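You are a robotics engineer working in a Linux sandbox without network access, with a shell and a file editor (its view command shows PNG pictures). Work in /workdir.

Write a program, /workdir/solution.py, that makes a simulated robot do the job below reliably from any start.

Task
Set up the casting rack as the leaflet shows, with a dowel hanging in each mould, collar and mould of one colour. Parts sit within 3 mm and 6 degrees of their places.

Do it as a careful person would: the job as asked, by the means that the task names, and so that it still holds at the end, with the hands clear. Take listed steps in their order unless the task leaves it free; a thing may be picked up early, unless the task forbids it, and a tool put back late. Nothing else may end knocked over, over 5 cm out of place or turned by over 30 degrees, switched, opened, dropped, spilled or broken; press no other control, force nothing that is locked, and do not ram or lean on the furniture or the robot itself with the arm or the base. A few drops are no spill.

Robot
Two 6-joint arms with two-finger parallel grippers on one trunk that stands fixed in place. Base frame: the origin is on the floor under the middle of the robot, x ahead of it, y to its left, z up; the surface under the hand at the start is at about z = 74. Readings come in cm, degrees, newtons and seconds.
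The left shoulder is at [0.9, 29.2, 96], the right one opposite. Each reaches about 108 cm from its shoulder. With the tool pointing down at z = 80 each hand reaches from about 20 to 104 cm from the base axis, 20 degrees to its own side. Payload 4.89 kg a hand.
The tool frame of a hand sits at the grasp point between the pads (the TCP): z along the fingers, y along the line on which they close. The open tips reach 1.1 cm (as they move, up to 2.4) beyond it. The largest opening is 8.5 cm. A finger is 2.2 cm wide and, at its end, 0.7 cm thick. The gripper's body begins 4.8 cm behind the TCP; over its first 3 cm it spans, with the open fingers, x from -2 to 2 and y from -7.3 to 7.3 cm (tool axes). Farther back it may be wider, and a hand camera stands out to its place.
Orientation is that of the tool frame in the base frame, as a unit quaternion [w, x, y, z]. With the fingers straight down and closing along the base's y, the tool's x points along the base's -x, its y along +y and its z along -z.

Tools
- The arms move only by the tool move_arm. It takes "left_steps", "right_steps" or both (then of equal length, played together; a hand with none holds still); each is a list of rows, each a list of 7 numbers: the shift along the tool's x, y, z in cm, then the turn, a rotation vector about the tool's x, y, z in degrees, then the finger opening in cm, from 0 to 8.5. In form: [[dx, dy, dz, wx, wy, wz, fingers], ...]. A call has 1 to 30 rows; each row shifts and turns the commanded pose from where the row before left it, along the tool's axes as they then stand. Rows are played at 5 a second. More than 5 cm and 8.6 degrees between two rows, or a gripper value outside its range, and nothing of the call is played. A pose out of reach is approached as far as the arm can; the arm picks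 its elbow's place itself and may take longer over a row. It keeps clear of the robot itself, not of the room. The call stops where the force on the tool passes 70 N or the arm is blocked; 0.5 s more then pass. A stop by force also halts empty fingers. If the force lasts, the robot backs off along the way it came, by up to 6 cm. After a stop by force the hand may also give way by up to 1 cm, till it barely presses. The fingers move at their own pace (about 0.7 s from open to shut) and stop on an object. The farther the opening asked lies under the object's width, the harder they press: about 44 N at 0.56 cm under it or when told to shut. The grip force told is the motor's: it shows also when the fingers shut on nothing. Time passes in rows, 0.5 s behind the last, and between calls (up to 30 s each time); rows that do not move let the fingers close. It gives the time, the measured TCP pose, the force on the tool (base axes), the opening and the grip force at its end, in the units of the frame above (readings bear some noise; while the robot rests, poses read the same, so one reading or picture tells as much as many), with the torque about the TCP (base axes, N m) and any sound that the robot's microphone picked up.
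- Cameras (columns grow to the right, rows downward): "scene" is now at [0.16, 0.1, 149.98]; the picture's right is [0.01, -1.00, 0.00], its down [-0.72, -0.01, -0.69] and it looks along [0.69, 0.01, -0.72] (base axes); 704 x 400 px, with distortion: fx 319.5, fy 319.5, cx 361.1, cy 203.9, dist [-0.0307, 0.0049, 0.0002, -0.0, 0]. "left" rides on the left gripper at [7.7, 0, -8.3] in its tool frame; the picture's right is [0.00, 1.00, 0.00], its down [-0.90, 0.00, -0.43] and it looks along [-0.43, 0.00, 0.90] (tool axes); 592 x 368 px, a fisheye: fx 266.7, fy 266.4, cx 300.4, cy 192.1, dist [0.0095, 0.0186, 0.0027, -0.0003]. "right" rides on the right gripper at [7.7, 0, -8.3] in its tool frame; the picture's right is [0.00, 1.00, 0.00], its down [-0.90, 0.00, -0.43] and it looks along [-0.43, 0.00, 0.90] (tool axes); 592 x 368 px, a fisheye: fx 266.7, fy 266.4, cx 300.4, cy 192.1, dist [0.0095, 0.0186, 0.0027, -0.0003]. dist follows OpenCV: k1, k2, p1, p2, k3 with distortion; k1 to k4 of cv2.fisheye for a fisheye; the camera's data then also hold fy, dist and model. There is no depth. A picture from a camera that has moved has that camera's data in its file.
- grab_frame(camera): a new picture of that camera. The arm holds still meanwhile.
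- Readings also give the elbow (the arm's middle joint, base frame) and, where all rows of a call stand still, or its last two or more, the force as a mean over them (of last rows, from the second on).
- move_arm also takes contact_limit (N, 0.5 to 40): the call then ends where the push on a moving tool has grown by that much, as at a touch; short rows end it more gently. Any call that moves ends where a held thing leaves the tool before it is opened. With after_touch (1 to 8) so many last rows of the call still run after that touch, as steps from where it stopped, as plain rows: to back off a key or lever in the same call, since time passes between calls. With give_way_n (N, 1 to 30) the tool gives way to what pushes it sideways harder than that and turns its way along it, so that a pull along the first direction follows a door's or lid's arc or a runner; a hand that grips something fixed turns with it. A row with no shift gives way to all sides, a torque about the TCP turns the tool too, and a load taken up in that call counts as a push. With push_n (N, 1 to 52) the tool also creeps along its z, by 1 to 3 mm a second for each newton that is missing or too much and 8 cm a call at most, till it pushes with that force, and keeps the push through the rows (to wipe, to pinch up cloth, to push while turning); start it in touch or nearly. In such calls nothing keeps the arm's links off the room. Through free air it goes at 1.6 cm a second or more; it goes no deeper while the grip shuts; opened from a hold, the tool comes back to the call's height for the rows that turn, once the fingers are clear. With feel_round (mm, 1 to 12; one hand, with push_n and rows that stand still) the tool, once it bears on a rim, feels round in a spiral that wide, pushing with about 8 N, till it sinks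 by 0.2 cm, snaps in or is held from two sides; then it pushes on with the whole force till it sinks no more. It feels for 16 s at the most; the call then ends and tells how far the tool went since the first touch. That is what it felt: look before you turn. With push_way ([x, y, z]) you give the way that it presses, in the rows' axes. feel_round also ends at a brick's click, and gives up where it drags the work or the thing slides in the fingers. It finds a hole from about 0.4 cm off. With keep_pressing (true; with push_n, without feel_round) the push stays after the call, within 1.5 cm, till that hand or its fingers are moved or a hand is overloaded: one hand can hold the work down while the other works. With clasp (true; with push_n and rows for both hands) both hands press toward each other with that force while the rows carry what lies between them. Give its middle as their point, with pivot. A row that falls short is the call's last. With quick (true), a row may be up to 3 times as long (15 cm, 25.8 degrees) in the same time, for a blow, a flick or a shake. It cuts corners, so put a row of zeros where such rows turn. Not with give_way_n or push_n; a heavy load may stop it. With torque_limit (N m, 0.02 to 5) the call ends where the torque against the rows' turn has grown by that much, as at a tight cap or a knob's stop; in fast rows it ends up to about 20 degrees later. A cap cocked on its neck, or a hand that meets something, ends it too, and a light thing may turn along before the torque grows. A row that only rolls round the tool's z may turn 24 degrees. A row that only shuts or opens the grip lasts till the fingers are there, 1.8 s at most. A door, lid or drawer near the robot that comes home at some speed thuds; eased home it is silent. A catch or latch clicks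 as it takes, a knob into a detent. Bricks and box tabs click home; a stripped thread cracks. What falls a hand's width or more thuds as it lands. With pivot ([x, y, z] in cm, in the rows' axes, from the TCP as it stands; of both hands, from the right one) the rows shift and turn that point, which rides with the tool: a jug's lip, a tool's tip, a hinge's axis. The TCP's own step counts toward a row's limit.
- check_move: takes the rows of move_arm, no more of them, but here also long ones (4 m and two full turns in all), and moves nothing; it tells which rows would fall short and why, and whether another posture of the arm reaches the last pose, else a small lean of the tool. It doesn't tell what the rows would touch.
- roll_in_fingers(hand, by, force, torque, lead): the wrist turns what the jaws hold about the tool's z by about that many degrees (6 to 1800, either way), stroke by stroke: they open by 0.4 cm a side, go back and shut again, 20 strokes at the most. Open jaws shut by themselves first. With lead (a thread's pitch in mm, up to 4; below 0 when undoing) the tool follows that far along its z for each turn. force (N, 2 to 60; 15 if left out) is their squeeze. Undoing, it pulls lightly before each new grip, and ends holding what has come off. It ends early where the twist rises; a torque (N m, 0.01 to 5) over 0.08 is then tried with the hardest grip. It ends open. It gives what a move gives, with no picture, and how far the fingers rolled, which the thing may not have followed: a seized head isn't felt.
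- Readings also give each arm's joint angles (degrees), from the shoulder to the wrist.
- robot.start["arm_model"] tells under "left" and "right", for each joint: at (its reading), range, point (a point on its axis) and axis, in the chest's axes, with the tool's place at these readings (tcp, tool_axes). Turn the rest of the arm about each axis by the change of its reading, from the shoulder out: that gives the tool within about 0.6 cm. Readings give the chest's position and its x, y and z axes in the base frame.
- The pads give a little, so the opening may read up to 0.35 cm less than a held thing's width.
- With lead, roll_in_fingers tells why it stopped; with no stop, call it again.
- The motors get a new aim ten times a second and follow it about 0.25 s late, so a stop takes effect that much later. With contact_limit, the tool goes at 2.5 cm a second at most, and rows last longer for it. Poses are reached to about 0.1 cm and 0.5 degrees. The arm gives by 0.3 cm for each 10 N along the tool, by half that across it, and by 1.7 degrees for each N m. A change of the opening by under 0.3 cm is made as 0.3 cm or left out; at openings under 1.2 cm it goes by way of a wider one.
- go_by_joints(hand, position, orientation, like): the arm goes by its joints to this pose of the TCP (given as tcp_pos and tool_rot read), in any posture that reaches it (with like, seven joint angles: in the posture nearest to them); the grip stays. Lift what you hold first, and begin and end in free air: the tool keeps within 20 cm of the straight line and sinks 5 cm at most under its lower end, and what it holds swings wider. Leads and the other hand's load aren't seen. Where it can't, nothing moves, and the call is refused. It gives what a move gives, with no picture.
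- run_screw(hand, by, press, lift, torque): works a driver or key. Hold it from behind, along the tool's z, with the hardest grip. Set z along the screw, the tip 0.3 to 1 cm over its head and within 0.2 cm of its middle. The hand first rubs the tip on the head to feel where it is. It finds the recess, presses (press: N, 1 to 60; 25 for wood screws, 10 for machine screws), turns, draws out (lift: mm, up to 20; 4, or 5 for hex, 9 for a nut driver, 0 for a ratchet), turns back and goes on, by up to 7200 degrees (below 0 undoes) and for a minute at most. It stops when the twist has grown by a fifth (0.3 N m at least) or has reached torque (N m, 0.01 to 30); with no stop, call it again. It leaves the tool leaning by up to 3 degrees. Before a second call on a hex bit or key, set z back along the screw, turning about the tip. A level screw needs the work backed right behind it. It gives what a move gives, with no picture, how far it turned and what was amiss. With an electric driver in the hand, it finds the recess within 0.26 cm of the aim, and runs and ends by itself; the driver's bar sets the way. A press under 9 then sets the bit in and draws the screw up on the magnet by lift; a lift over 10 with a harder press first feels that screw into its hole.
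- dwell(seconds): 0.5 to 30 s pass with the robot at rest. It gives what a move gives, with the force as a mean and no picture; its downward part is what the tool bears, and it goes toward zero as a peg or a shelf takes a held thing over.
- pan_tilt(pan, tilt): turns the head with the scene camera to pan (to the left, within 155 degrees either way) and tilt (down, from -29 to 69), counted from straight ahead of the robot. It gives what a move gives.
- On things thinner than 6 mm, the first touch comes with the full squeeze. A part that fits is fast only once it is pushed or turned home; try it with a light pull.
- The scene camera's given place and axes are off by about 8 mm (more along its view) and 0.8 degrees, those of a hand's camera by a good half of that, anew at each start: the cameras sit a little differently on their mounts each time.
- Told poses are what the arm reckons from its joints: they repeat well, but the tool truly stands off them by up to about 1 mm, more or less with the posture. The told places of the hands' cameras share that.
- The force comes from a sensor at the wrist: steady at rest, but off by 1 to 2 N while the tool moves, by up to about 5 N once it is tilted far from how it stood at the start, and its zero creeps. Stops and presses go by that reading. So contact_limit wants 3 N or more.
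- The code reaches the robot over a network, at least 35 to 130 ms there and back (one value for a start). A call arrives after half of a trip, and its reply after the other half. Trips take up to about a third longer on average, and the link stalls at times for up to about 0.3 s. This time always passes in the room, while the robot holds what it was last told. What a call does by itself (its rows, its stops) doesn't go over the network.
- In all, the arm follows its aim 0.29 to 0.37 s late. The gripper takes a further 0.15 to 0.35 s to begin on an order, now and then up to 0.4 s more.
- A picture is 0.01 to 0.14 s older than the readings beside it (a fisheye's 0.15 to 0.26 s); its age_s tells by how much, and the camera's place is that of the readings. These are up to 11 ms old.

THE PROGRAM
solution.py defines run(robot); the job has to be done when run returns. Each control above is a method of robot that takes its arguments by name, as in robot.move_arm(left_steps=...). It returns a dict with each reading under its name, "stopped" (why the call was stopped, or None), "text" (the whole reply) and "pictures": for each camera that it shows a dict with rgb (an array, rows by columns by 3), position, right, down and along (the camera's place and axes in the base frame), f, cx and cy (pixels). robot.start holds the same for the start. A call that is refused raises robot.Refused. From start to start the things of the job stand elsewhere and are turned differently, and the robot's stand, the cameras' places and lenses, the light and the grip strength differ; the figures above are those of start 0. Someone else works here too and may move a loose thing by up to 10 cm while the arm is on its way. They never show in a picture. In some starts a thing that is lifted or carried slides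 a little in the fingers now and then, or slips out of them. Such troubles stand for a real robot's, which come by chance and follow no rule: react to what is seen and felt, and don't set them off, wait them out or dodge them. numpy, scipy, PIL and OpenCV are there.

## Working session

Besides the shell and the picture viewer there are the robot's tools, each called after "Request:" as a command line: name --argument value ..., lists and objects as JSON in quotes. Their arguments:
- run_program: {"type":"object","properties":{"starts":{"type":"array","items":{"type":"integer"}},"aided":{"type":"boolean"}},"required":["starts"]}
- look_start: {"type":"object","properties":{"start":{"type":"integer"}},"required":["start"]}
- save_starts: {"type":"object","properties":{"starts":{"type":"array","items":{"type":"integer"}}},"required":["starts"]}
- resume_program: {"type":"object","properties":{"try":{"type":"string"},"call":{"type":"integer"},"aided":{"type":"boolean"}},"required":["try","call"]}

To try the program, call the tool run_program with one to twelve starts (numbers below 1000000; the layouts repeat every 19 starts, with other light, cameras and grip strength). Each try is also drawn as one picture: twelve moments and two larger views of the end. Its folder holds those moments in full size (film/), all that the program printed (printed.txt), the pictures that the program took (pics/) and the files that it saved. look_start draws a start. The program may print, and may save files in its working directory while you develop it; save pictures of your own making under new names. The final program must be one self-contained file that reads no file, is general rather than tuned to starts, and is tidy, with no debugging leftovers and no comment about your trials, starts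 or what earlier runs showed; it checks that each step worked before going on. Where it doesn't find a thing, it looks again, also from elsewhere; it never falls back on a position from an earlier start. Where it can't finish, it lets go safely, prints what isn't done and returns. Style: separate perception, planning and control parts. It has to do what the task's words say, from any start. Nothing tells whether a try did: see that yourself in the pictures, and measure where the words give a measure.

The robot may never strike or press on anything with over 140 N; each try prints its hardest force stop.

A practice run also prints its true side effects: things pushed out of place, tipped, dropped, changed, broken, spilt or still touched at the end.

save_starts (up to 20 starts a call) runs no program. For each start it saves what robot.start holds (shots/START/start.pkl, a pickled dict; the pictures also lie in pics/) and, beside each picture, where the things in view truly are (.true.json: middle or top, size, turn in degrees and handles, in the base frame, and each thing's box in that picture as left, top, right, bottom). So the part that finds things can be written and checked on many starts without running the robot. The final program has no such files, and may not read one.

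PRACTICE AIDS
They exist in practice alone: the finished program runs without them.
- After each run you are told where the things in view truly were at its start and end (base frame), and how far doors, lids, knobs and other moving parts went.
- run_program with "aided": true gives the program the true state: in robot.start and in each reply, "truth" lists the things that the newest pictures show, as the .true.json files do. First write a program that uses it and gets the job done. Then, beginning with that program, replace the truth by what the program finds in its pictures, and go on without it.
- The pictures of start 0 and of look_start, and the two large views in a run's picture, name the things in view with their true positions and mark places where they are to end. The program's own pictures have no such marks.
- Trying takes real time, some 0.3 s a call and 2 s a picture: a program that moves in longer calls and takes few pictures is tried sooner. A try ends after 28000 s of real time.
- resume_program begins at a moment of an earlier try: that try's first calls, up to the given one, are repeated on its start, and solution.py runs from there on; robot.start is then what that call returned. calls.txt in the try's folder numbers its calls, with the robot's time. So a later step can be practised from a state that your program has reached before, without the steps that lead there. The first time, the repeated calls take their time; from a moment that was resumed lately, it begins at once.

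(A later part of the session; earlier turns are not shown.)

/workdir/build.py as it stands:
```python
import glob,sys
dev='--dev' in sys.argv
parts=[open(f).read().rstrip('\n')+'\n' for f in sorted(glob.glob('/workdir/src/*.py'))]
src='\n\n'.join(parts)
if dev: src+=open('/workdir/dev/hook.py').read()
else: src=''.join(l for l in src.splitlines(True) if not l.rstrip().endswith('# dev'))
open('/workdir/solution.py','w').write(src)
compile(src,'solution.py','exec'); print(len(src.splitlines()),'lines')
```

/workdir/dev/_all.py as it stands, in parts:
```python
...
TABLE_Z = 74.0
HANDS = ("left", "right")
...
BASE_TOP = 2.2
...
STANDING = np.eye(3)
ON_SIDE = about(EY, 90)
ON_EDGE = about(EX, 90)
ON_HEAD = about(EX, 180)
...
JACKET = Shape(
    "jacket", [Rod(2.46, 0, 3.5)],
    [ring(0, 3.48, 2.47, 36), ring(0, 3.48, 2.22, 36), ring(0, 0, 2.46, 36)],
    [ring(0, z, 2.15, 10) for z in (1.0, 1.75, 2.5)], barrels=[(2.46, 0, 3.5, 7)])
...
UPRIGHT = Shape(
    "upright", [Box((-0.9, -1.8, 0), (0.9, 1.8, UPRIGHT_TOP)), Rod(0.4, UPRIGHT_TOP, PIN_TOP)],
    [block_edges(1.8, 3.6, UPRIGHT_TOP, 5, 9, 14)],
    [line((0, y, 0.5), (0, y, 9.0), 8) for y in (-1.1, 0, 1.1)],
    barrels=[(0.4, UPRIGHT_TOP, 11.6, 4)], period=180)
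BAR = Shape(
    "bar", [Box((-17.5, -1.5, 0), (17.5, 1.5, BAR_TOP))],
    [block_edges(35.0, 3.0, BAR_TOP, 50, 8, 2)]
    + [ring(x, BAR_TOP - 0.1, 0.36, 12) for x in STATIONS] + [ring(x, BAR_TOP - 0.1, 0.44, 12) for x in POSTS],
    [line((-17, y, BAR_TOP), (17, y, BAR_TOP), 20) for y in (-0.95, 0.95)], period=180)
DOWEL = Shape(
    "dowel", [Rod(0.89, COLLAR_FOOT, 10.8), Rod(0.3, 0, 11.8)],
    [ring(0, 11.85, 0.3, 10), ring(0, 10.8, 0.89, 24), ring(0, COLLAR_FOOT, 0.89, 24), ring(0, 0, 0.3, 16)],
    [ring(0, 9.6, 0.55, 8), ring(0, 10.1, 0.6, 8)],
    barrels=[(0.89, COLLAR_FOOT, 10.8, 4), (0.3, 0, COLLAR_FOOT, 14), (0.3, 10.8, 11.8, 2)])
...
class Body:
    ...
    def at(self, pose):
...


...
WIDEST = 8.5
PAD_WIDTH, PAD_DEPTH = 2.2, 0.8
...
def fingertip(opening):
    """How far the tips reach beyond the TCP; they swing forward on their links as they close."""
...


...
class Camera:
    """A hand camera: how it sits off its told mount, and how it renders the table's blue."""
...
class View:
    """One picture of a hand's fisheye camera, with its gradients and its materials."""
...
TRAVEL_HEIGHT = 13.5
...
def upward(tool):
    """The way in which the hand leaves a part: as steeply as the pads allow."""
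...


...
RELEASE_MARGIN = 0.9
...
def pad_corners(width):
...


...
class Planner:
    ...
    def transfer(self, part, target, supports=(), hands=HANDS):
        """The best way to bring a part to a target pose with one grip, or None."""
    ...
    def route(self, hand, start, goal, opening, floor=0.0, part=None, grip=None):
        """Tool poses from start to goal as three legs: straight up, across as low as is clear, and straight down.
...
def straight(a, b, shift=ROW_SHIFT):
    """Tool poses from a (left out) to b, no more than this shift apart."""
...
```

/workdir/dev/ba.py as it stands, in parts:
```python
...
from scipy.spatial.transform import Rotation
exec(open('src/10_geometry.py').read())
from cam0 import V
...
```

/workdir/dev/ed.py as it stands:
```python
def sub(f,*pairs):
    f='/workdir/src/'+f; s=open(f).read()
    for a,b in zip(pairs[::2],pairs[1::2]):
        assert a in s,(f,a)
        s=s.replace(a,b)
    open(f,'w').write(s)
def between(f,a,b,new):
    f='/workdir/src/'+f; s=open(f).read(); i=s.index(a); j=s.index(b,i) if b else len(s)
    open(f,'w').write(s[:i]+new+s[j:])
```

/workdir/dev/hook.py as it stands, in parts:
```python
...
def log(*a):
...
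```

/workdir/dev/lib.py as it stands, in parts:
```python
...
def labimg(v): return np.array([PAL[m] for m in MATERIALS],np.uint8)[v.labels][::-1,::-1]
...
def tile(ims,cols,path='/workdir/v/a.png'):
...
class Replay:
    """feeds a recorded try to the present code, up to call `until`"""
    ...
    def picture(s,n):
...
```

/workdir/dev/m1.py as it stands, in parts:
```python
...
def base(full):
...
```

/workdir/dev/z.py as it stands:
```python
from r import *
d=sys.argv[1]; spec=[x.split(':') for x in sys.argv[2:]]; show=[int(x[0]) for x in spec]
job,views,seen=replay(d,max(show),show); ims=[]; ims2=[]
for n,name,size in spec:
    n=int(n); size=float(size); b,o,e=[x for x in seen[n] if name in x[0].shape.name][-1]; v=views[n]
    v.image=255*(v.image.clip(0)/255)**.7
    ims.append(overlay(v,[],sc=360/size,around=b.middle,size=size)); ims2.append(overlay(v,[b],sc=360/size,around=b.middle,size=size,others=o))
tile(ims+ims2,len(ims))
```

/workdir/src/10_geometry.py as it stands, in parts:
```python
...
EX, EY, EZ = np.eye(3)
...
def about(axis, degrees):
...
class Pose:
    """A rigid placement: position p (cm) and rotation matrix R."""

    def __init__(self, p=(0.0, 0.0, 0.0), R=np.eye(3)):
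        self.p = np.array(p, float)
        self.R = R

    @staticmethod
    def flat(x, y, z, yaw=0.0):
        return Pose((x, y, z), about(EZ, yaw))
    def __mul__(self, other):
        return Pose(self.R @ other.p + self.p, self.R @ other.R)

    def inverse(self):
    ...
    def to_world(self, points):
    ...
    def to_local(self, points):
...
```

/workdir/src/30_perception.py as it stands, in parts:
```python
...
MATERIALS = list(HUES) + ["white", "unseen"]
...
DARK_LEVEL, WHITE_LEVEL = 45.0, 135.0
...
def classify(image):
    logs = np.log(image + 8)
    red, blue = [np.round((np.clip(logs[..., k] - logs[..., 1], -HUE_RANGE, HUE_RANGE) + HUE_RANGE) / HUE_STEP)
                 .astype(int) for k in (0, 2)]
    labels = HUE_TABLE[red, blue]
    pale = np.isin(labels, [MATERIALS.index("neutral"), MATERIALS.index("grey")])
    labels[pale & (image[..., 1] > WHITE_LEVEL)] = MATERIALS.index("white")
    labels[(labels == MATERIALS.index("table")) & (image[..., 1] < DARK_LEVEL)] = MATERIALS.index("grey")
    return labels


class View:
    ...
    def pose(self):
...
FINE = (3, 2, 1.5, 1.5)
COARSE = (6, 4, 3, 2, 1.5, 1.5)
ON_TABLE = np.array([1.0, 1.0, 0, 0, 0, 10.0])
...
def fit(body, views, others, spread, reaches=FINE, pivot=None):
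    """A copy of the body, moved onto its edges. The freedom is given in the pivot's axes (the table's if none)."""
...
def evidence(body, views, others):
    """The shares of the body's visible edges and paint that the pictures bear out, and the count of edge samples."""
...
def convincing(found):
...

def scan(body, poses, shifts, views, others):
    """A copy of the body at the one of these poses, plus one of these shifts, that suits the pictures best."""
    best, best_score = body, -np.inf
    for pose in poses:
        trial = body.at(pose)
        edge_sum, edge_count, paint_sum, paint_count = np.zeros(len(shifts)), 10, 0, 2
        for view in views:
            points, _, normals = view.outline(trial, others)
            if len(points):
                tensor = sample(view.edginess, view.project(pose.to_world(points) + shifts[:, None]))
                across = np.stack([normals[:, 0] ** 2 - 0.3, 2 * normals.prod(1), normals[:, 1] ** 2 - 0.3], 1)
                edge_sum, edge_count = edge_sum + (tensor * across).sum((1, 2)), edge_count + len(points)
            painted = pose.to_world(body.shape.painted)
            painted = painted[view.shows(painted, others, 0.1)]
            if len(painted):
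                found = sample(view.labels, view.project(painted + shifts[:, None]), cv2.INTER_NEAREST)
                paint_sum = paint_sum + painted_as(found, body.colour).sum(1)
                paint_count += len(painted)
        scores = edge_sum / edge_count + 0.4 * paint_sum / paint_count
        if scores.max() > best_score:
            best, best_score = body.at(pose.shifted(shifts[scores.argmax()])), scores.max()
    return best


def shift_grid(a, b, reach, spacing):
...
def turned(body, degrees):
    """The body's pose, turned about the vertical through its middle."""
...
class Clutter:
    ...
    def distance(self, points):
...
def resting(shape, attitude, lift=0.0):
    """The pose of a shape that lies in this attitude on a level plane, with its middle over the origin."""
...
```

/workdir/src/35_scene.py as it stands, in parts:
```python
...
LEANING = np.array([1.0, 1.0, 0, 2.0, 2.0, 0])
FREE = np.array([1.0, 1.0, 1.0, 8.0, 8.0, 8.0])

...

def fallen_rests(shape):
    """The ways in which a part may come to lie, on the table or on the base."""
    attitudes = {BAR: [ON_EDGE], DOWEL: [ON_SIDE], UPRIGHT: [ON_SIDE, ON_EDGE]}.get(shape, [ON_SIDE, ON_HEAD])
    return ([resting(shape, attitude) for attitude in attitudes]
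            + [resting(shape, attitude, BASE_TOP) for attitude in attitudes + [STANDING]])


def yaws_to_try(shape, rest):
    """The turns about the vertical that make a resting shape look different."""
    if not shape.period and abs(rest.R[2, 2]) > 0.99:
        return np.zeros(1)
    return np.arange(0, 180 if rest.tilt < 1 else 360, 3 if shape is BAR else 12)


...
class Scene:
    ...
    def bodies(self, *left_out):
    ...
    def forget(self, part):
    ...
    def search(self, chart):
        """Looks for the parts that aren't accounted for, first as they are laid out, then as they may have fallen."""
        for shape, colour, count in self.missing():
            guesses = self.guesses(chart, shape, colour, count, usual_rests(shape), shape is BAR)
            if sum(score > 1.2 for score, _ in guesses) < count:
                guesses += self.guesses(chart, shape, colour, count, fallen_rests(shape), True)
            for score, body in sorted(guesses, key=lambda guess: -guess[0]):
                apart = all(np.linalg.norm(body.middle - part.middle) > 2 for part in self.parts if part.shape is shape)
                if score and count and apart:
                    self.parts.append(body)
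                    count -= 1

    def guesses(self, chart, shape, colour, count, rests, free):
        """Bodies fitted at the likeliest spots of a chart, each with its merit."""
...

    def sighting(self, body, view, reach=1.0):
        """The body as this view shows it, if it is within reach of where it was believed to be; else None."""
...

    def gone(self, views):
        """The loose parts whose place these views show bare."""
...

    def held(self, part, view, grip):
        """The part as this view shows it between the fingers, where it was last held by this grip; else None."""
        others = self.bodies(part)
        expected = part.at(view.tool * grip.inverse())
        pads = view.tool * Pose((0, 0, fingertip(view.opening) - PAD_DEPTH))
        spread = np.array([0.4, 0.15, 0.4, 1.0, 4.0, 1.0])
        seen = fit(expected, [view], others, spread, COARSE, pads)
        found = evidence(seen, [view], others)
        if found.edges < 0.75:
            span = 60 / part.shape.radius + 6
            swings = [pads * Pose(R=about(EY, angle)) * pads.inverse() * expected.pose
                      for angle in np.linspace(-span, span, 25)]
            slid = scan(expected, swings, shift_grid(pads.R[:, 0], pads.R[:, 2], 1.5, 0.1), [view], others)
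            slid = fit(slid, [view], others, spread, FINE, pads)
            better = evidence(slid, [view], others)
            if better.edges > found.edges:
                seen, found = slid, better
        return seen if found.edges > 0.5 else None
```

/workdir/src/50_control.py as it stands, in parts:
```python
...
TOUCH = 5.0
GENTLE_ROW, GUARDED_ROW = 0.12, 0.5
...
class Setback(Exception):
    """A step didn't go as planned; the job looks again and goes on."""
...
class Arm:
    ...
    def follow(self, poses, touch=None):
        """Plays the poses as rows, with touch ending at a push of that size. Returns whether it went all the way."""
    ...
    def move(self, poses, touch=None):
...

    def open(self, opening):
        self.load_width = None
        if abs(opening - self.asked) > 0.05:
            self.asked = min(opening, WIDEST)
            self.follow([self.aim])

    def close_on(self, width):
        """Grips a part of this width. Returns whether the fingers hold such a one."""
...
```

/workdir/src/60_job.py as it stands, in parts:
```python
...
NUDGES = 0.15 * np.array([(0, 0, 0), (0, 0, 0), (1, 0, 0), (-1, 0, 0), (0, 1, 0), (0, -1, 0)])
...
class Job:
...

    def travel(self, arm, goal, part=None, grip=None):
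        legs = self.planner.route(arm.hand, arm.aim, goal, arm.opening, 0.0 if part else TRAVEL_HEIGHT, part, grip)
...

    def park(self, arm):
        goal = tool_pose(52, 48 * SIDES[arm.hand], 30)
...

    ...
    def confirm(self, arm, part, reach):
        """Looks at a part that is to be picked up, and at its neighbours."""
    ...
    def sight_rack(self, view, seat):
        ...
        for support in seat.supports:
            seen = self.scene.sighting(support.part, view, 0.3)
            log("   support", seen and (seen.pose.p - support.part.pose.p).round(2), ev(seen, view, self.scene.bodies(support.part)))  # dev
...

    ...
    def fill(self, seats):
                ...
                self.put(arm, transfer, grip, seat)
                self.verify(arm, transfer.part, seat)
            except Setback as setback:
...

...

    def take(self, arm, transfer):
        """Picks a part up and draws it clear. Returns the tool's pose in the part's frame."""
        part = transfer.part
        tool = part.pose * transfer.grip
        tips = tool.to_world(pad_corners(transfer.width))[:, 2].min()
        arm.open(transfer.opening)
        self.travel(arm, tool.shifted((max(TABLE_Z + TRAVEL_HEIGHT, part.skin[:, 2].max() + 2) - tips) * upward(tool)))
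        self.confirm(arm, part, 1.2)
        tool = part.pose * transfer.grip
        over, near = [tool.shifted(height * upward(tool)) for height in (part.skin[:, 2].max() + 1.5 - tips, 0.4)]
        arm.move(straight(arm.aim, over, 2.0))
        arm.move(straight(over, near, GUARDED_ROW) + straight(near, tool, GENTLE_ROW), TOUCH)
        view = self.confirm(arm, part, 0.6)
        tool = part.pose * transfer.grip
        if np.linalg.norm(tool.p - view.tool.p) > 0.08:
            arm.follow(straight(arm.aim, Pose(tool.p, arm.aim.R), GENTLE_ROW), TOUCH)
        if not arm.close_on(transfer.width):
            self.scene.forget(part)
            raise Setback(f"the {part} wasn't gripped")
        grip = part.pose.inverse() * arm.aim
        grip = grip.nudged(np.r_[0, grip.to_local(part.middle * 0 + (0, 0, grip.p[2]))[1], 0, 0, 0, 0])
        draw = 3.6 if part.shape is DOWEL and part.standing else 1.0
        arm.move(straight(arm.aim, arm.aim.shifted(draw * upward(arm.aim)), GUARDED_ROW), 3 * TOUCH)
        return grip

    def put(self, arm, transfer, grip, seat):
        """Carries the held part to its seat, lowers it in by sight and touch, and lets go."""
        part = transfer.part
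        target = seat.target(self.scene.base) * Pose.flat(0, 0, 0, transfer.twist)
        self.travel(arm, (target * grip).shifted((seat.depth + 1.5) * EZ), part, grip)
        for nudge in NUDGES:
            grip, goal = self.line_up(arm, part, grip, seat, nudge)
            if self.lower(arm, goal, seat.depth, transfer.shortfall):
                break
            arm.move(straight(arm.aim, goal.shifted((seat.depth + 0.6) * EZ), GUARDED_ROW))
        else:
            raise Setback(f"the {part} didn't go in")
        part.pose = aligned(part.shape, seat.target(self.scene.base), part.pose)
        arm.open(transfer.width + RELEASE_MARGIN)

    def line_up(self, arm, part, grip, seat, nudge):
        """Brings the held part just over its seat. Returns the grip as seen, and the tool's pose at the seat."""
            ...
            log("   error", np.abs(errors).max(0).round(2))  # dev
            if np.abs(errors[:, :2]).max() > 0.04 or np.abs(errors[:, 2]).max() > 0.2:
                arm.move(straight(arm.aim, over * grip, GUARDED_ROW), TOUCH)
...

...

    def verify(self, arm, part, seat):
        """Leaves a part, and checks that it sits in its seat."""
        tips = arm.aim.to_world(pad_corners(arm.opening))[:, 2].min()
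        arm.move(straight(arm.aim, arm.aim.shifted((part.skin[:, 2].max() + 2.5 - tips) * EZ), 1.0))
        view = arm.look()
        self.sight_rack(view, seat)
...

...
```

View /workdir/v/a.png

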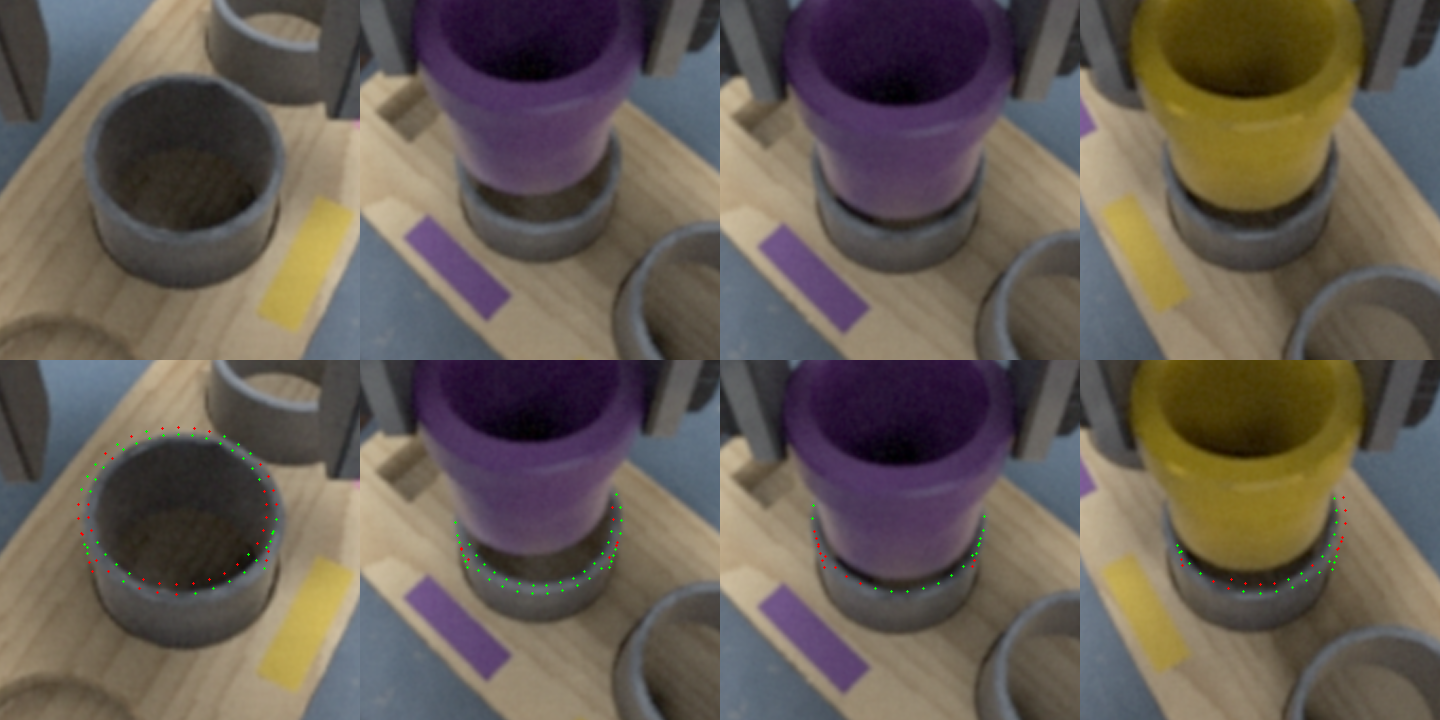

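```bash
cd /workdir; cat > dev/e1.py <<'E'
from ed import *
sub('10_geometry.py','''        return Pose(self.R @ other.p + self.p, self.R @ other.R)''','''        R = self.R @ other.R
        return Pose(self.R @ other.p + self.p, 1.5 * R - 0.5 * R @ R.T @ R)''',
 '''    """A rigid placement: position p (cm) and rotation matrix R."""''','''    """A rigid placement: position p (cm) and rotation matrix R, which products keep orthonormal."""''')
sub('30_perception.py','''    labels[(labels == MATERIALS.index("table")) & (image[..., 1] < DARK_LEVEL)] = MATERIALS.index("grey")
''','''    dull = np.isin(labels, [MATERIALS.index(material) for material in ("table", "neutral", "board", "pine")])
    labels[dull & (image[..., 1] < DARK_LEVEL)] = MATERIALS.index("grey")
''',"def scan(body, poses, shifts, views, others):","def scan(body, poses, shifts, views, others, paint_weight=0.4):","+ 0.4 * paint_sum","+ paint_weight * paint_sum")
between('35_scene.py','def fallen_rests','def yaws_to_try','''def fallen_rests(shape):
    """The ways in which a part may come to lie, on the table or on the base."""
    attitudes = {BAR: [ON_EDGE], DOWEL: [ON_SIDE], JACKET: [ON_SIDE], UPRIGHT: [ON_SIDE, ON_EDGE]}.get(
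        shape, [ON_SIDE, ON_HEAD])
    return ([resting(shape, attitude) for attitude in attitudes]
            + [resting(shape, attitude, BASE_TOP) for attitude in attitudes + [STANDING]])


''')
sub('35_scene.py','''                guesses += self.guesses(chart, shape, colour, count, fallen_rests(shape), True)
''','''                guesses += [(0.95 * score, body) for score, body in
                            self.guesses(chart, shape, colour, count, fallen_rests(shape), True) if self.borne(body)]
''')
between('35_scene.py','    def sighting(self','    def gone(self','''    def borne(self, body):
        """Whether a body has something under it to rest on."""
        skin = body.skin
        return min([skin[:, 2].min() - TABLE_Z] + [other.distance(skin).min() for other in self.bodies()]
                   + ([self.clutter.distance(skin).min()] if self.clutter else [])) < 0.5

    def sighting(self, body, view, reach=1.0):
        """The body as this view shows it, if it is within reach of where it was believed to be; else None."""
        others = self.bodies(body)
        spread = LEANING if body.shape is DOWEL and body.standing else ON_TABLE
        seen = fit(body, [view], others, spread)
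        found = evidence(seen, [view], others)
        if found.edges < SURE and reach:
            turns = np.arange(-2, 3) * 6 / body.shape.radius if body.shape.period or not body.standing else [0]
            shifted = scan(body, [turned(body, angle) for angle in turns], shift_grid(EX, EY, reach, 0.1),
                           [view], others, 0.1)
            shifted = fit(shifted, [view], others, spread)
            better = evidence(shifted, [view], others)
            if better.edges > found.edges + 0.05:
                seen, found = shifted, better
        return seen if convincing(found) and (reach or found.edges > SURE - 0.05 and found.count > 40) else None

''')
between('35_scene.py','    def held(self',None,'''    def held(self, part, view, grip):
        """The part as this view shows it between the fingers, where it was last held by this grip; else None.

        One view tells distance poorly, so the part is taken to be as far away as before unless it has clearly slid.
        """
        others = self.bodies(part)
        expected = part.at(view.tool * grip.inverse())
        pads = view.tool * Pose((0, 0, fingertip(view.opening) - PAD_DEPTH))
        ray = pads.to_local(view.pose.p)
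        sight_line = pads * Pose(R=about(EY, np.degrees(np.arctan2(-ray[0], -ray[2]))))
        seen = fit(expected, [view], others, (0.2, 0.15, 0, 1.0, 3.0, 1.0), COARSE, sight_line)
        found = evidence(seen, [view], others)
        slide = np.linalg.norm((seen.pose * expected.pose.inverse() * pads).p - pads.p)
        if found.edges > SURE - 0.08 and slide < 0.15:
            return seen
        span = 60 / part.shape.radius + 6
        swings = [pads * Pose(R=about(EY, angle)) * pads.inverse() * expected.pose
                  for angle in np.linspace(-span, span, 25)]
        scanned = scan(expected, swings, shift_grid(pads.R[:, 0], pads.R[:, 2], 1.5, 0.1), [view], others, 0.1)
        slid = [fit(body, [view], others, (0.4, 0.15, 0.4, 1.0, 4.0, 1.0), FINE, pads) for body in (seen, scanned)]
        scores = [found.edges + 0.03 * (slide < 0.15)] + [evidence(body, [view], others).edges for body in slid]
        return ([seen] + slid)[np.argmax(scores)] if max(scores) > 0.5 else None
''')
sub('35_scene.py',"FREE = np","SURE = 0.8\nFREE = np")
sub('50_control.py','''    def open(self, opening):
        self.load_width = None
        if abs(opening - self.asked) > 0.05:
            self.asked = min(opening, WIDEST)
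            self.follow([self.aim])
''','''    def open(self, opening, then=()):
        """Sets the fingers' opening, and then follows these poses."""
        self.load_width, self.asked = None, min(opening, WIDEST)
        self.move([self.aim] * 2 + list(then))
''')
between('60_job.py','    def travel(self','    def park(self','''    def way(self, arm, goal, opening, start=None, part=None, grip=None):
        """The rows to a goal, with a pause at each corner. A held part stops where its way across ends."""
        start = start or arm.aim
        legs = self.planner.route(arm.hand, start, goal, opening, 0.0 if part else TRAVEL_HEIGHT, part, grip)
        if not legs:
            raise Setback("there is no clear way")
        return [pose for leg in legs[:2 if part else 3] if leg for pose in leg + [leg[-1]] * (1 + (len(leg) > 1))]

    def travel(self, arm, goal):
        arm.move(self.way(arm, goal, arm.opening))

''')
between('60_job.py','    def take(self','    def line_up(self','''    def take(self, arm, transfer):
        """Closes the fingers on a part. Returns the tool's pose in the part's frame."""
        part = transfer.part
        tool = part.pose * transfer.grip
        tips = tool.to_world(pad_corners(transfer.width))[:, 2].min()
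        over = part.skin[:, 2].max() + 1.5 - tips
        hover = tool.shifted(max(TABLE_Z + TRAVEL_HEIGHT - tips, over) * upward(tool))
        arm.open(transfer.opening, self.way(arm, hover, transfer.opening))
        self.confirm(arm, part, 1.2)
        tool = part.pose * transfer.grip
        above, near = [tool.shifted(height * upward(tool)) for height in (over, 0.4)]
        arm.move(straight(arm.aim, above, 1.0) + straight(above, near, GUARDED_ROW) + straight(near, tool, GENTLE_ROW),
                 TOUCH)
        self.confirm(arm, part, 0.6)
        tool = Pose((part.pose * transfer.grip).p, arm.aim.R)
        if np.linalg.norm(tool.p - arm.aim.p) > 0.1:
            arm.follow(straight(arm.aim, tool, GENTLE_ROW), TOUCH)
        if not arm.close_on(transfer.width):
            self.scene.forget(part)
            raise Setback(f"the {part} wasn't gripped")
        grip = part.pose.inverse() * arm.aim
        return grip * Pose((0, grip.to_local(transfer.grip.p)[1], 0))

    def put(self, arm, transfer, grip, seat):
        """Carries the held part to its seat and lowers it in by sight and touch."""
        part = transfer.part
        target = seat.target(self.scene.base) * Pose.flat(0, 0, 0, transfer.twist)
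        drawn = arm.aim.shifted((3.6 if part.shape is DOWEL and part.standing else 1.0) * upward(arm.aim))
        hover = (target * grip).shifted((seat.depth + 1.5) * EZ)
        arm.move(straight(arm.aim, drawn, 0.6) + self.way(arm, hover, arm.opening, drawn, part, grip))
        for nudge in NUDGES:
            grip, goal = self.line_up(arm, part, grip, seat, nudge)
            if self.lower(arm, goal, seat.depth, transfer.shortfall):
                part.pose = goal * grip.inverse()
                return
            arm.move(straight(arm.aim, goal.shifted((seat.depth + 0.6) * EZ), GUARDED_ROW))
        raise Setback(f"the {part} didn't go in")

''')
between('60_job.py','            if np.abs(errors[:, :2]).max() > 0.04','    def verify(self','''            if np.abs(errors[:, :2]).max() < 0.2 and np.abs(errors[:, 2]).max() < 0.4:
                break
            arm.move(straight(arm.aim, over * grip, 1.0), TOUCH)
        return grip, target * grip

    def lower(self, arm, goal, depth, shortfall):
        """Lowers the held part until it bears. Returns whether it went all the way."""
        poses = [goal.shifted((depth + 0.4) * EZ)] * 2
        for end, row in ((depth - 0.4, GENTLE_ROW), (min(0.4, depth - 0.4), GUARDED_ROW), (-0.4, GENTLE_ROW)):
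            poses += straight(poses[-1], goal.shifted(max(end, shortfall - 0.4) * EZ), row)
        arm.follow(straight(arm.aim, poses[0], GUARDED_ROW) + poses[1:], TOUCH)
        gap = arm.pose.p[2] - goal.p[2]
        log("   lowered", round(gap, 2), arm.force)  # dev
        return gap < 0.35 + shortfall

''')
sub('60_job.py','''    def verify(self, arm, part, seat):
        """Leaves a part, and checks that it sits in its seat."""
''','''    def leave(self, arm, part, seat):
        """Lets go of a part, and checks that it sits in its seat."""
''','''        arm.move(straight(arm.aim, arm.aim.shifted((part.skin[:, 2].max() + 2.5 - tips) * EZ), 1.0))
''','''        clear = arm.aim.shifted((part.skin[:, 2].max() + 2.5 - tips) * EZ)
        arm.open(arm.load_width + RELEASE_MARGIN, straight(arm.aim, clear, 1.0))
''',"self.verify(arm","self.leave(arm","self.scene.sighting(support.part, view, 0.3)","self.scene.sighting(support.part, view, 0)")
E
python3 dev/e1.py; python3 dev/t4.py; python3 build.py --dev
```

```text
0 True [89.5 -3.5 74. ] -88.5 [] [('bar', 2, array([64.9, -3.9, 75.3]))] [ 1.2 22.7  0.8]
1 True [90.  7. 74.] -88.5 [] [('bar', 1, array([66. ,  7.8, 75.3]))] [ 1.3 23.1  0.8]
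2 True [80.5 11.5 74. ] -88.5 [] [('bar', 0, array([55. , 11.1, 75.2]))] [ 1.3 14.3  0.7]
3 True [85.  6. 74.] -91.5 [] [('bar', 0, array([63.4, -1.8, 75.3]))] [ 1.2 14.7  0.8]
4 True [80.5 11.5 74. ] -90.0 [] [('bar', 1, array([50.8, 10.6, 75.3]))] [ 1.3 14.6  0.8]
5 True [95.5  6.5 74. ] -90.0 [] [('jacket', 7, array([102.5,  43.3,  74. ])), ('bar', 25, array([64.2, 12.9, 74.7]))] [ 1.3 20.9  0.8]
1705 lines
```

Request:
run_program --starts '[0]'

```text
start 0: the program ran to its end; ended at 481 s after 235 calls; force stops 0; side effects: cr upright0 is still touched; picture: runs/008_start0/film.png
truly, at the start (base frame, cm): casting rack base middle [75.8, -8.8, 75.1], turned -89.0 degrees; round spirit level middle [69.4, -34.6, 74.9], turned 159.0 degrees; mould jacket middle [71.7, 20.9, 75.7], turned 26.0 degrees; silicone mould middle [79.3, -38.8, 76.4], turned -175.0 degrees; collared dowel middle [94.2, -37.8, 80.4], turned 77.0 degrees; mould jacket middle [62.6, 33.1, 75.7], turned -4.0 degrees; silicone mould middle [65.4, -27.7, 76.4], turned -34.0 degrees; collared dowel middle [93.5, -41.7, 80.4], turned 77.0 degrees; mould jacket middle [58.7, 14.6, 75.7], turned 39.0 degrees; silicone mould middle [69.9, -43.9, 76.4], turned 109.0 degrees; collared dowel middle [96.2, -29.5, 80.4], turned 77.0 degrees; mould jacket middle [62.9, 23.3, 75.7], turned 38.0 degrees; silicone mould middle [57.8, -11.9, 76.4], turned 102.0 degrees; collared dowel middle [95.0, -33.5, 80.4], turned 77.0 degrees; rack upright middle [83.4, 16.0, 80.0], turned -98.0 degrees; rack upright middle [75.5, 14.7, 80.0], turned -77.0 degrees
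truly, at the end (base frame, cm): casting rack base middle [75.8, -8.8, 75.1], turned -89.0 degrees; round spirit level middle [76.3, -26.8, 76.5], turned 174.0 degrees; mould jacket middle [75.6, 3.7, 77.0], turned 11.0 degrees; silicone mould middle [75.6, 3.7, 77.7], turned -145.0 degrees; collared dowel middle [94.2, -37.8, 80.4], turned 77.0 degrees; mould jacket middle [75.9, -9.8, 77.0], turned -43.0 degrees; silicone mould middle [75.7, -3.0, 77.7], turned -19.0 degrees; collared dowel middle [93.5, -41.7, 80.4], turned 77.0 degrees; mould jacket middle [76.0, -16.6, 77.0], turned 9.0 degrees; silicone mould middle [75.9, -9.8, 77.7], turned 139.0 degrees; collared dowel middle [96.2, -29.5, 80.4], turned 77.0 degrees; mould jacket middle [75.7, -3.0, 77.0], turned 23.0 degrees; silicone mould middle [76.0, -16.6, 77.7], turned 102.0 degrees; collared dowel middle [95.0, -33.5, 80.4], turned 77.0 degrees; rack upright middle [76.2, 9.3, 83.2], turned -88.0 degrees; rack upright middle [76.1, -22.2, 80.7], turned -88.0 degrees
   0.02  0.  ] -0.0 e0.98 p0.98 n177
[209]    error [0.61 0.14 1.2 ]
[211]    held [ -0.22  -1.83   1.17 -14.4    1.61   0.05] e0.74 p0.98 n51
[211]    rack [0.01 0.01 0.  ] -0.02 e0.97 p0.98 n189
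[211]    error [1.95 0.21 1.53]
[213]    held [-0.    0.1  -0.02  0.56  0.23  0.06] e0.81 p0.98 n51
[213]    rack [-0.02  0.01  0.  ] 0.01 e0.98 p0.98 n186
[213]    error [0.17 0.09 0.1 ]
[214]    stop left stopped in row 13 (left hand): the force on the tool changed by as much as was asked; the commanded pose now lies on the row's line, as far along as the tool got [-0.6  0.8  0.8] [-0.06 -0.05  1.04]
[214]    lowered 0.64 [-0.6  0.8  0.8]
[216]    held [ 0.04  0.24  0.04  1.92 -0.31  0.28] e0.82 p0.98 n50
[216]    rack [-0.   -0.04  0.  ] -0.01 e0.97 p0.98 n188
[216]    error [0.38 0.14 0.21]
[218]    held [-0.08  0.29 -0.05  1.65  0.61 -0.12] e0.79 p0.98 n51
[218]    rack [0.   0.02 0.  ] 0.01 e0.98 p0.98 n188
[218]    error [0.33 0.12 0.11]
[220]    held [-0.15  0.43 -0.07  2.5   1.04 -0.41] e0.73 p0.98 n52
[220]    rack [ 0.02 -0.01  0.  ] 0.01 e0.97 p0.98 n181
[220]    error [0.35 0.15 0.13]
[222]    held [-0.12  0.61  0.84  2.66  0.56 -0.78] e0.73 p0.90 n46
[222]    rack [-0.03 -0.    0.  ] -0.02 e0.98 p0.98 n179
[222]    error [0.74 0.13 0.89]
[224]    stop left stopped in row 7 (left hand): the force on the tool changed by as much as was asked; the commanded pose now lies on the row's line, as far along as the tool got [-0.3  0.5  1.1] [ 0.12 -0.1   2.26]
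[224]    lowered 1.86 [-0.3  0.5  1.1]
[226]    held [-0.17  0.28 -0.02  0.74  1.31 -0.45] e0.81 p0.90 n56
[226]    rack [0.05 0.01 0.  ] 0.01 e0.97 p0.98 n163
[226]    error [0.42 0.47 0.17]
[228]    held [ 0.09  0.22 -0.4   3.1  -0.61 -0.17] e0.77 p0.94 n49
[228]    rack [-0.04  0.01  0.  ] 0.01 e0.98 p0.98 n155
[228]    error [0.45 0.1  0.54]
[230]    held [-0.01  0.4  -0.07  2.43 -0.17 -0.25] e0.74 p0.86 n49
[230]    rack [ 0.01 -0.01  0.  ] 0.0 e0.98 p0.98 n156
[230]    error [0.35 0.03 0.16]
[232]    held [ 0.04  0.31 -0.05  1.9  -0.19 -0.12] e0.70 p0.86 n48
[232]    rack [-0.01  0.01  0.  ] -0.01 e0.97 p0.98 n151
[232]    error [0.4  0.04 0.1 ]
[234]    stop left stopped in row 12 (left hand): the force on the tool changed by as much as was asked; the commanded pose now lies on the row's line, as far along as the tool got [0.1 0.1 1.2] [ 0.09 -0.13  1.42]
[234]    lowered 1.02 [0.1 0.1 1.2]
Looking again: the upright didn't go in.
Stopped: the upright didn't go in.
real time 784 cpu 33 calls 235
```

```bash
cd /workdir; cat > dev/p.sh <<'E'
#!/bin/bash
cut -c1-220 $1/printed.txt | sed 's/stopped in row/row/; s/(.* hand): the force.*//; s/  */ /g' | cut -c1-130
E
chmod +x dev/p.sh; dev/p.sh runs/008_start0 | grep -E 'lowered|verify|support|^\[[0-9]+\] (sp|ja|pu|ye|pi|te)' | head -42;  dev/p.sh runs/008_start0 | sed -n '/upright/,$p' | head -36; rm -f v/a.png; python3 dev/r.py runs/008_start0 204 209 211 218
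```

```text
[26] spirit level right 0.1 2.8 [ 69. -35. 77. -45. -0. 0.]
[37] lowered -0.01 [0.5 0.1 1.9]
[39] verify [ 0.02 -0.01 0. ] 0.02 e0.88 p0.96 n54
[39] jacket right 0.0 4.95 [59. 15. 78. 30. -0. 0.]
[49] lowered -0.03 [-0.3 0.9 1.2]
[51] verify [ 0.02 -0.07 0. ] 0.07 e0.80 p0.93 n82
[52] jacket left 0.3 4.95 [ 62. 33. 78. -15. 10. 0.]
[62] lowered -0.02 [-0.1 -0.5 1.5]
[64] verify [0.01 0.02 0. ] 0.03 e0.86 p0.88 n82
[64] jacket left 0.1 4.95 [ 63. 23. 78. -45. -0. 0.]
[74] lowered 0.04 [0.3 0.2 1. ]
[76] verify [-0.01 0.02 0. ] 0.02 e0.84 p0.93 n82
[76] jacket left 0.3 4.95 [ 71. 21. 78. -30. 10. 0.]
[86] lowered 0.05 [ 0. -0.4 1.8]
[88] verify [ 0.05 -0.04 0. ] 0.06 e0.86 p0.98 n82
[89] purple mould right 0.0 4.8 [ 79. -39. 80. 15. -0. 0.]
[96] support [-0. -0.04 0. ] e0.84 p0.95 n47
[98] support [-0.03 0. 0. ] e0.81 p0.95 n45
[99] lowered -0.01 [-0.5 0.7 1.9]
[101] support None None
[101] verify [-0. 0.07 0. ] 0.01 e0.90 p0.98 n88
[101] yellow mould right 0.1 4.8 [ 65. -28. 80. 30. -0. 0.]
[108] support [-0.03 -0.05 0. ] e0.77 p0.77 n45
[110] support None None
[111] lowered 0.0 [-0.6 0.7 1.6]
[113] support None None
[113] verify [0.04 0.09 0. ] 0.05 e0.90 p0.98 n88
[113] pink mould right 0.1 4.8 [ 70. -44. 80. 15. -0. 0.]
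[120] support [-0.01 -0.04 0. ] e0.85 p0.86 n43
[122] support None None
[123] lowered 0.02 [-0.5 0.5 1.7]
[125] support None None
[125] verify [0.04 0.06 0. ] 0.06 e0.79 p0.98 n88
[125] teal mould right 0.1 4.8 [ 58. -12. 80. 45. -0. 0.]
[132] support None None
[134] support None None
[135] lowered 0.04 [-0.3 0.3 1.3]
[137] support None None
[137] verify [-0.02 0.13 0. ] 0.06 e0.89 p0.98 n88
[152] lowered 1.09 [-0.2 -0.5 1.4]
[155] lowered 1.29 [-0.7 -0.9 1. ]
[162] lowered 1.41 [-0.9 -0.2 1.8]
[137] upright right 0.8 1.8 [75. 15. 84. 13. 10. 0.]
[139] seen [ 0.06 -0.16 0. ] e0.93 p0.94 n66
[141] seen [0.06 0.03 0. ] e0.89 p0.98 n66
[142] grip 1.8 1.8 [-0.5 1.3 0.4]
[144] held [ 0.01 0. -0. 0.01 0.09 -0.28] e0.91 p0.98 n49
[144] rack [ 0.03 -0. 0. ] 0.03 e0.98 p0.95 n227
[144] error [0.19 0.02 5.02]
[146] held [-0.02 0.29 0.03 2.24 0.11 -0.18] e0.88 p0.98 n49
[146] rack [ 0. -0. 0.] 0.01 e0.98 p0.98 n184
[146] error [0.38 0.03 0.12]
[148] held [-0.08 0.39 -0.08 2.33 0.48 -0.47] e0.85 p0.98 n49
[148] rack [0.02 0. 0. ] -0.04 e0.98 p0.98 n180
[148] error [0.35 0.06 0.12]
[150] held [-0.05 0.35 -0.07 2.14 0.23 -0.33] e0.84 p0.98 n49
[150] rack [-0.02 -0.02 0. ] 0.04 e0.98 p0.98 n180
[150] error [0.38 0.1 0.14]
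[152] stop right row 11 
[152] lowered 1.09 [-0.2 -0.5 1.4]
[154] held [-0.02 -0.09 0.02 -0.52 0.1 -0.28] e0.86 p0.98 n49
[154] rack [0.02 0.01 0. ] 0.01 e0.98 p0.98 n182
[154] error [0.1 0.05 0.25]
[155] stop right row 10 
[155] lowered 1.29 [-0.7 -0.9 1. ]
[157] held [-0.08 0.44 -0.09 2.66 0.46 -0.35] e0.75 p0.98 n50
[157] rack [-0.01 0.04 0. ] -0.01 e0.98 p0.98 n184
[157] error [0.62 0.12 0.21]
[159] held [ 0.2 -0.99 0.3 -6.3 -1.13 0.5 ] e0.86 p0.98 n49
[159] rack [ 0. -0.05 0. ] -0.02 e0.98 p0.98 n187
[159] error [0.96 0.3 0.49]
[161] held [ 0.01 -0.14 0.03 -0.85 -0.06 0.35] e0.82 p0.98 n49
[161] rack [-0.02 0.02 0. ] 0.01 e0.97 p0.98 n186
[161] error [0.18 0.02 0.04]
[162] stop right row 10 
[162] lowered 1.41 [-0.9 -0.2 1.8]
[164] held [ 0.02 -0.14 0.03 -0.84 -0.14 0.14] e0.91 p0.98 n49
[164] rack [ 0. -0. 0.] 0.0 e0.98 p0.98 n189
end 218 End()Traceback (most recent call last):
  File "/workdir/dev/r.py", line 29, in <module>
    v=views[n]; im=overlay(v,[],sc=1.25)
      ~~~~~^^^
KeyError: 204
```

```bash
cd /workdir; rm -f v/a.png; python3 dev/z.py runs/008_start0 141:upright:200 144:upright:200 146:upright:200 150:upright:200
```

```text
end 150 End()
```

View /workdir/v/a.png

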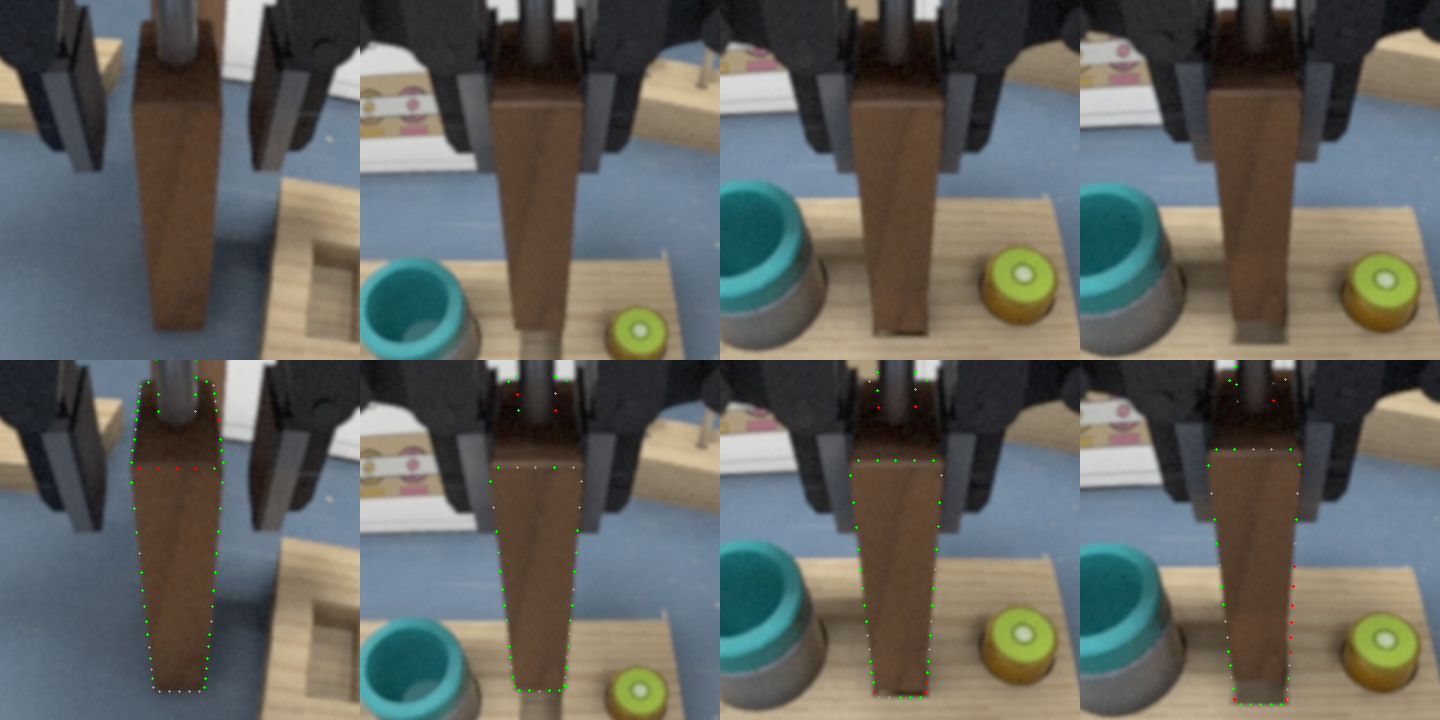

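```bash
cd /workdir; cat > dev/t3.py <<'E'
from r import *
import lib
R=Replay(sys.argv[1]); ims=[]; ims2=[]
cams={h:Camera() for h in HANDS}
for n in map(int,sys.argv[2:]):
    c,p=R.picture(n)
    if cams[c].table_rgb is None:
        k=[i+1 for i,x in enumerate(R.calls) if x[0]=='grab_frame' and c in x[2]['pictures']][:3]
        for i in k: View(R.picture(i)[1],cams[c],8.5)
    v=View(p,cams[c],2)
    ims.append(cv2.resize(v.image.clip(0,255).astype(np.uint8)[::-1,::-1,::-1][20:280,200:390],None,fx=1.3,fy=1.3)); ims2.append(cv2.resize(labimg(v)[20:280,200:390],None,fx=1.3,fy=1.3,interpolation=0))
tile(ims+ims2,len(ims))
E
rm -f v/a.png; python3 dev/t3.py runs/008_start0 146 150 159 209 211 222
```

```text
(no output)
```

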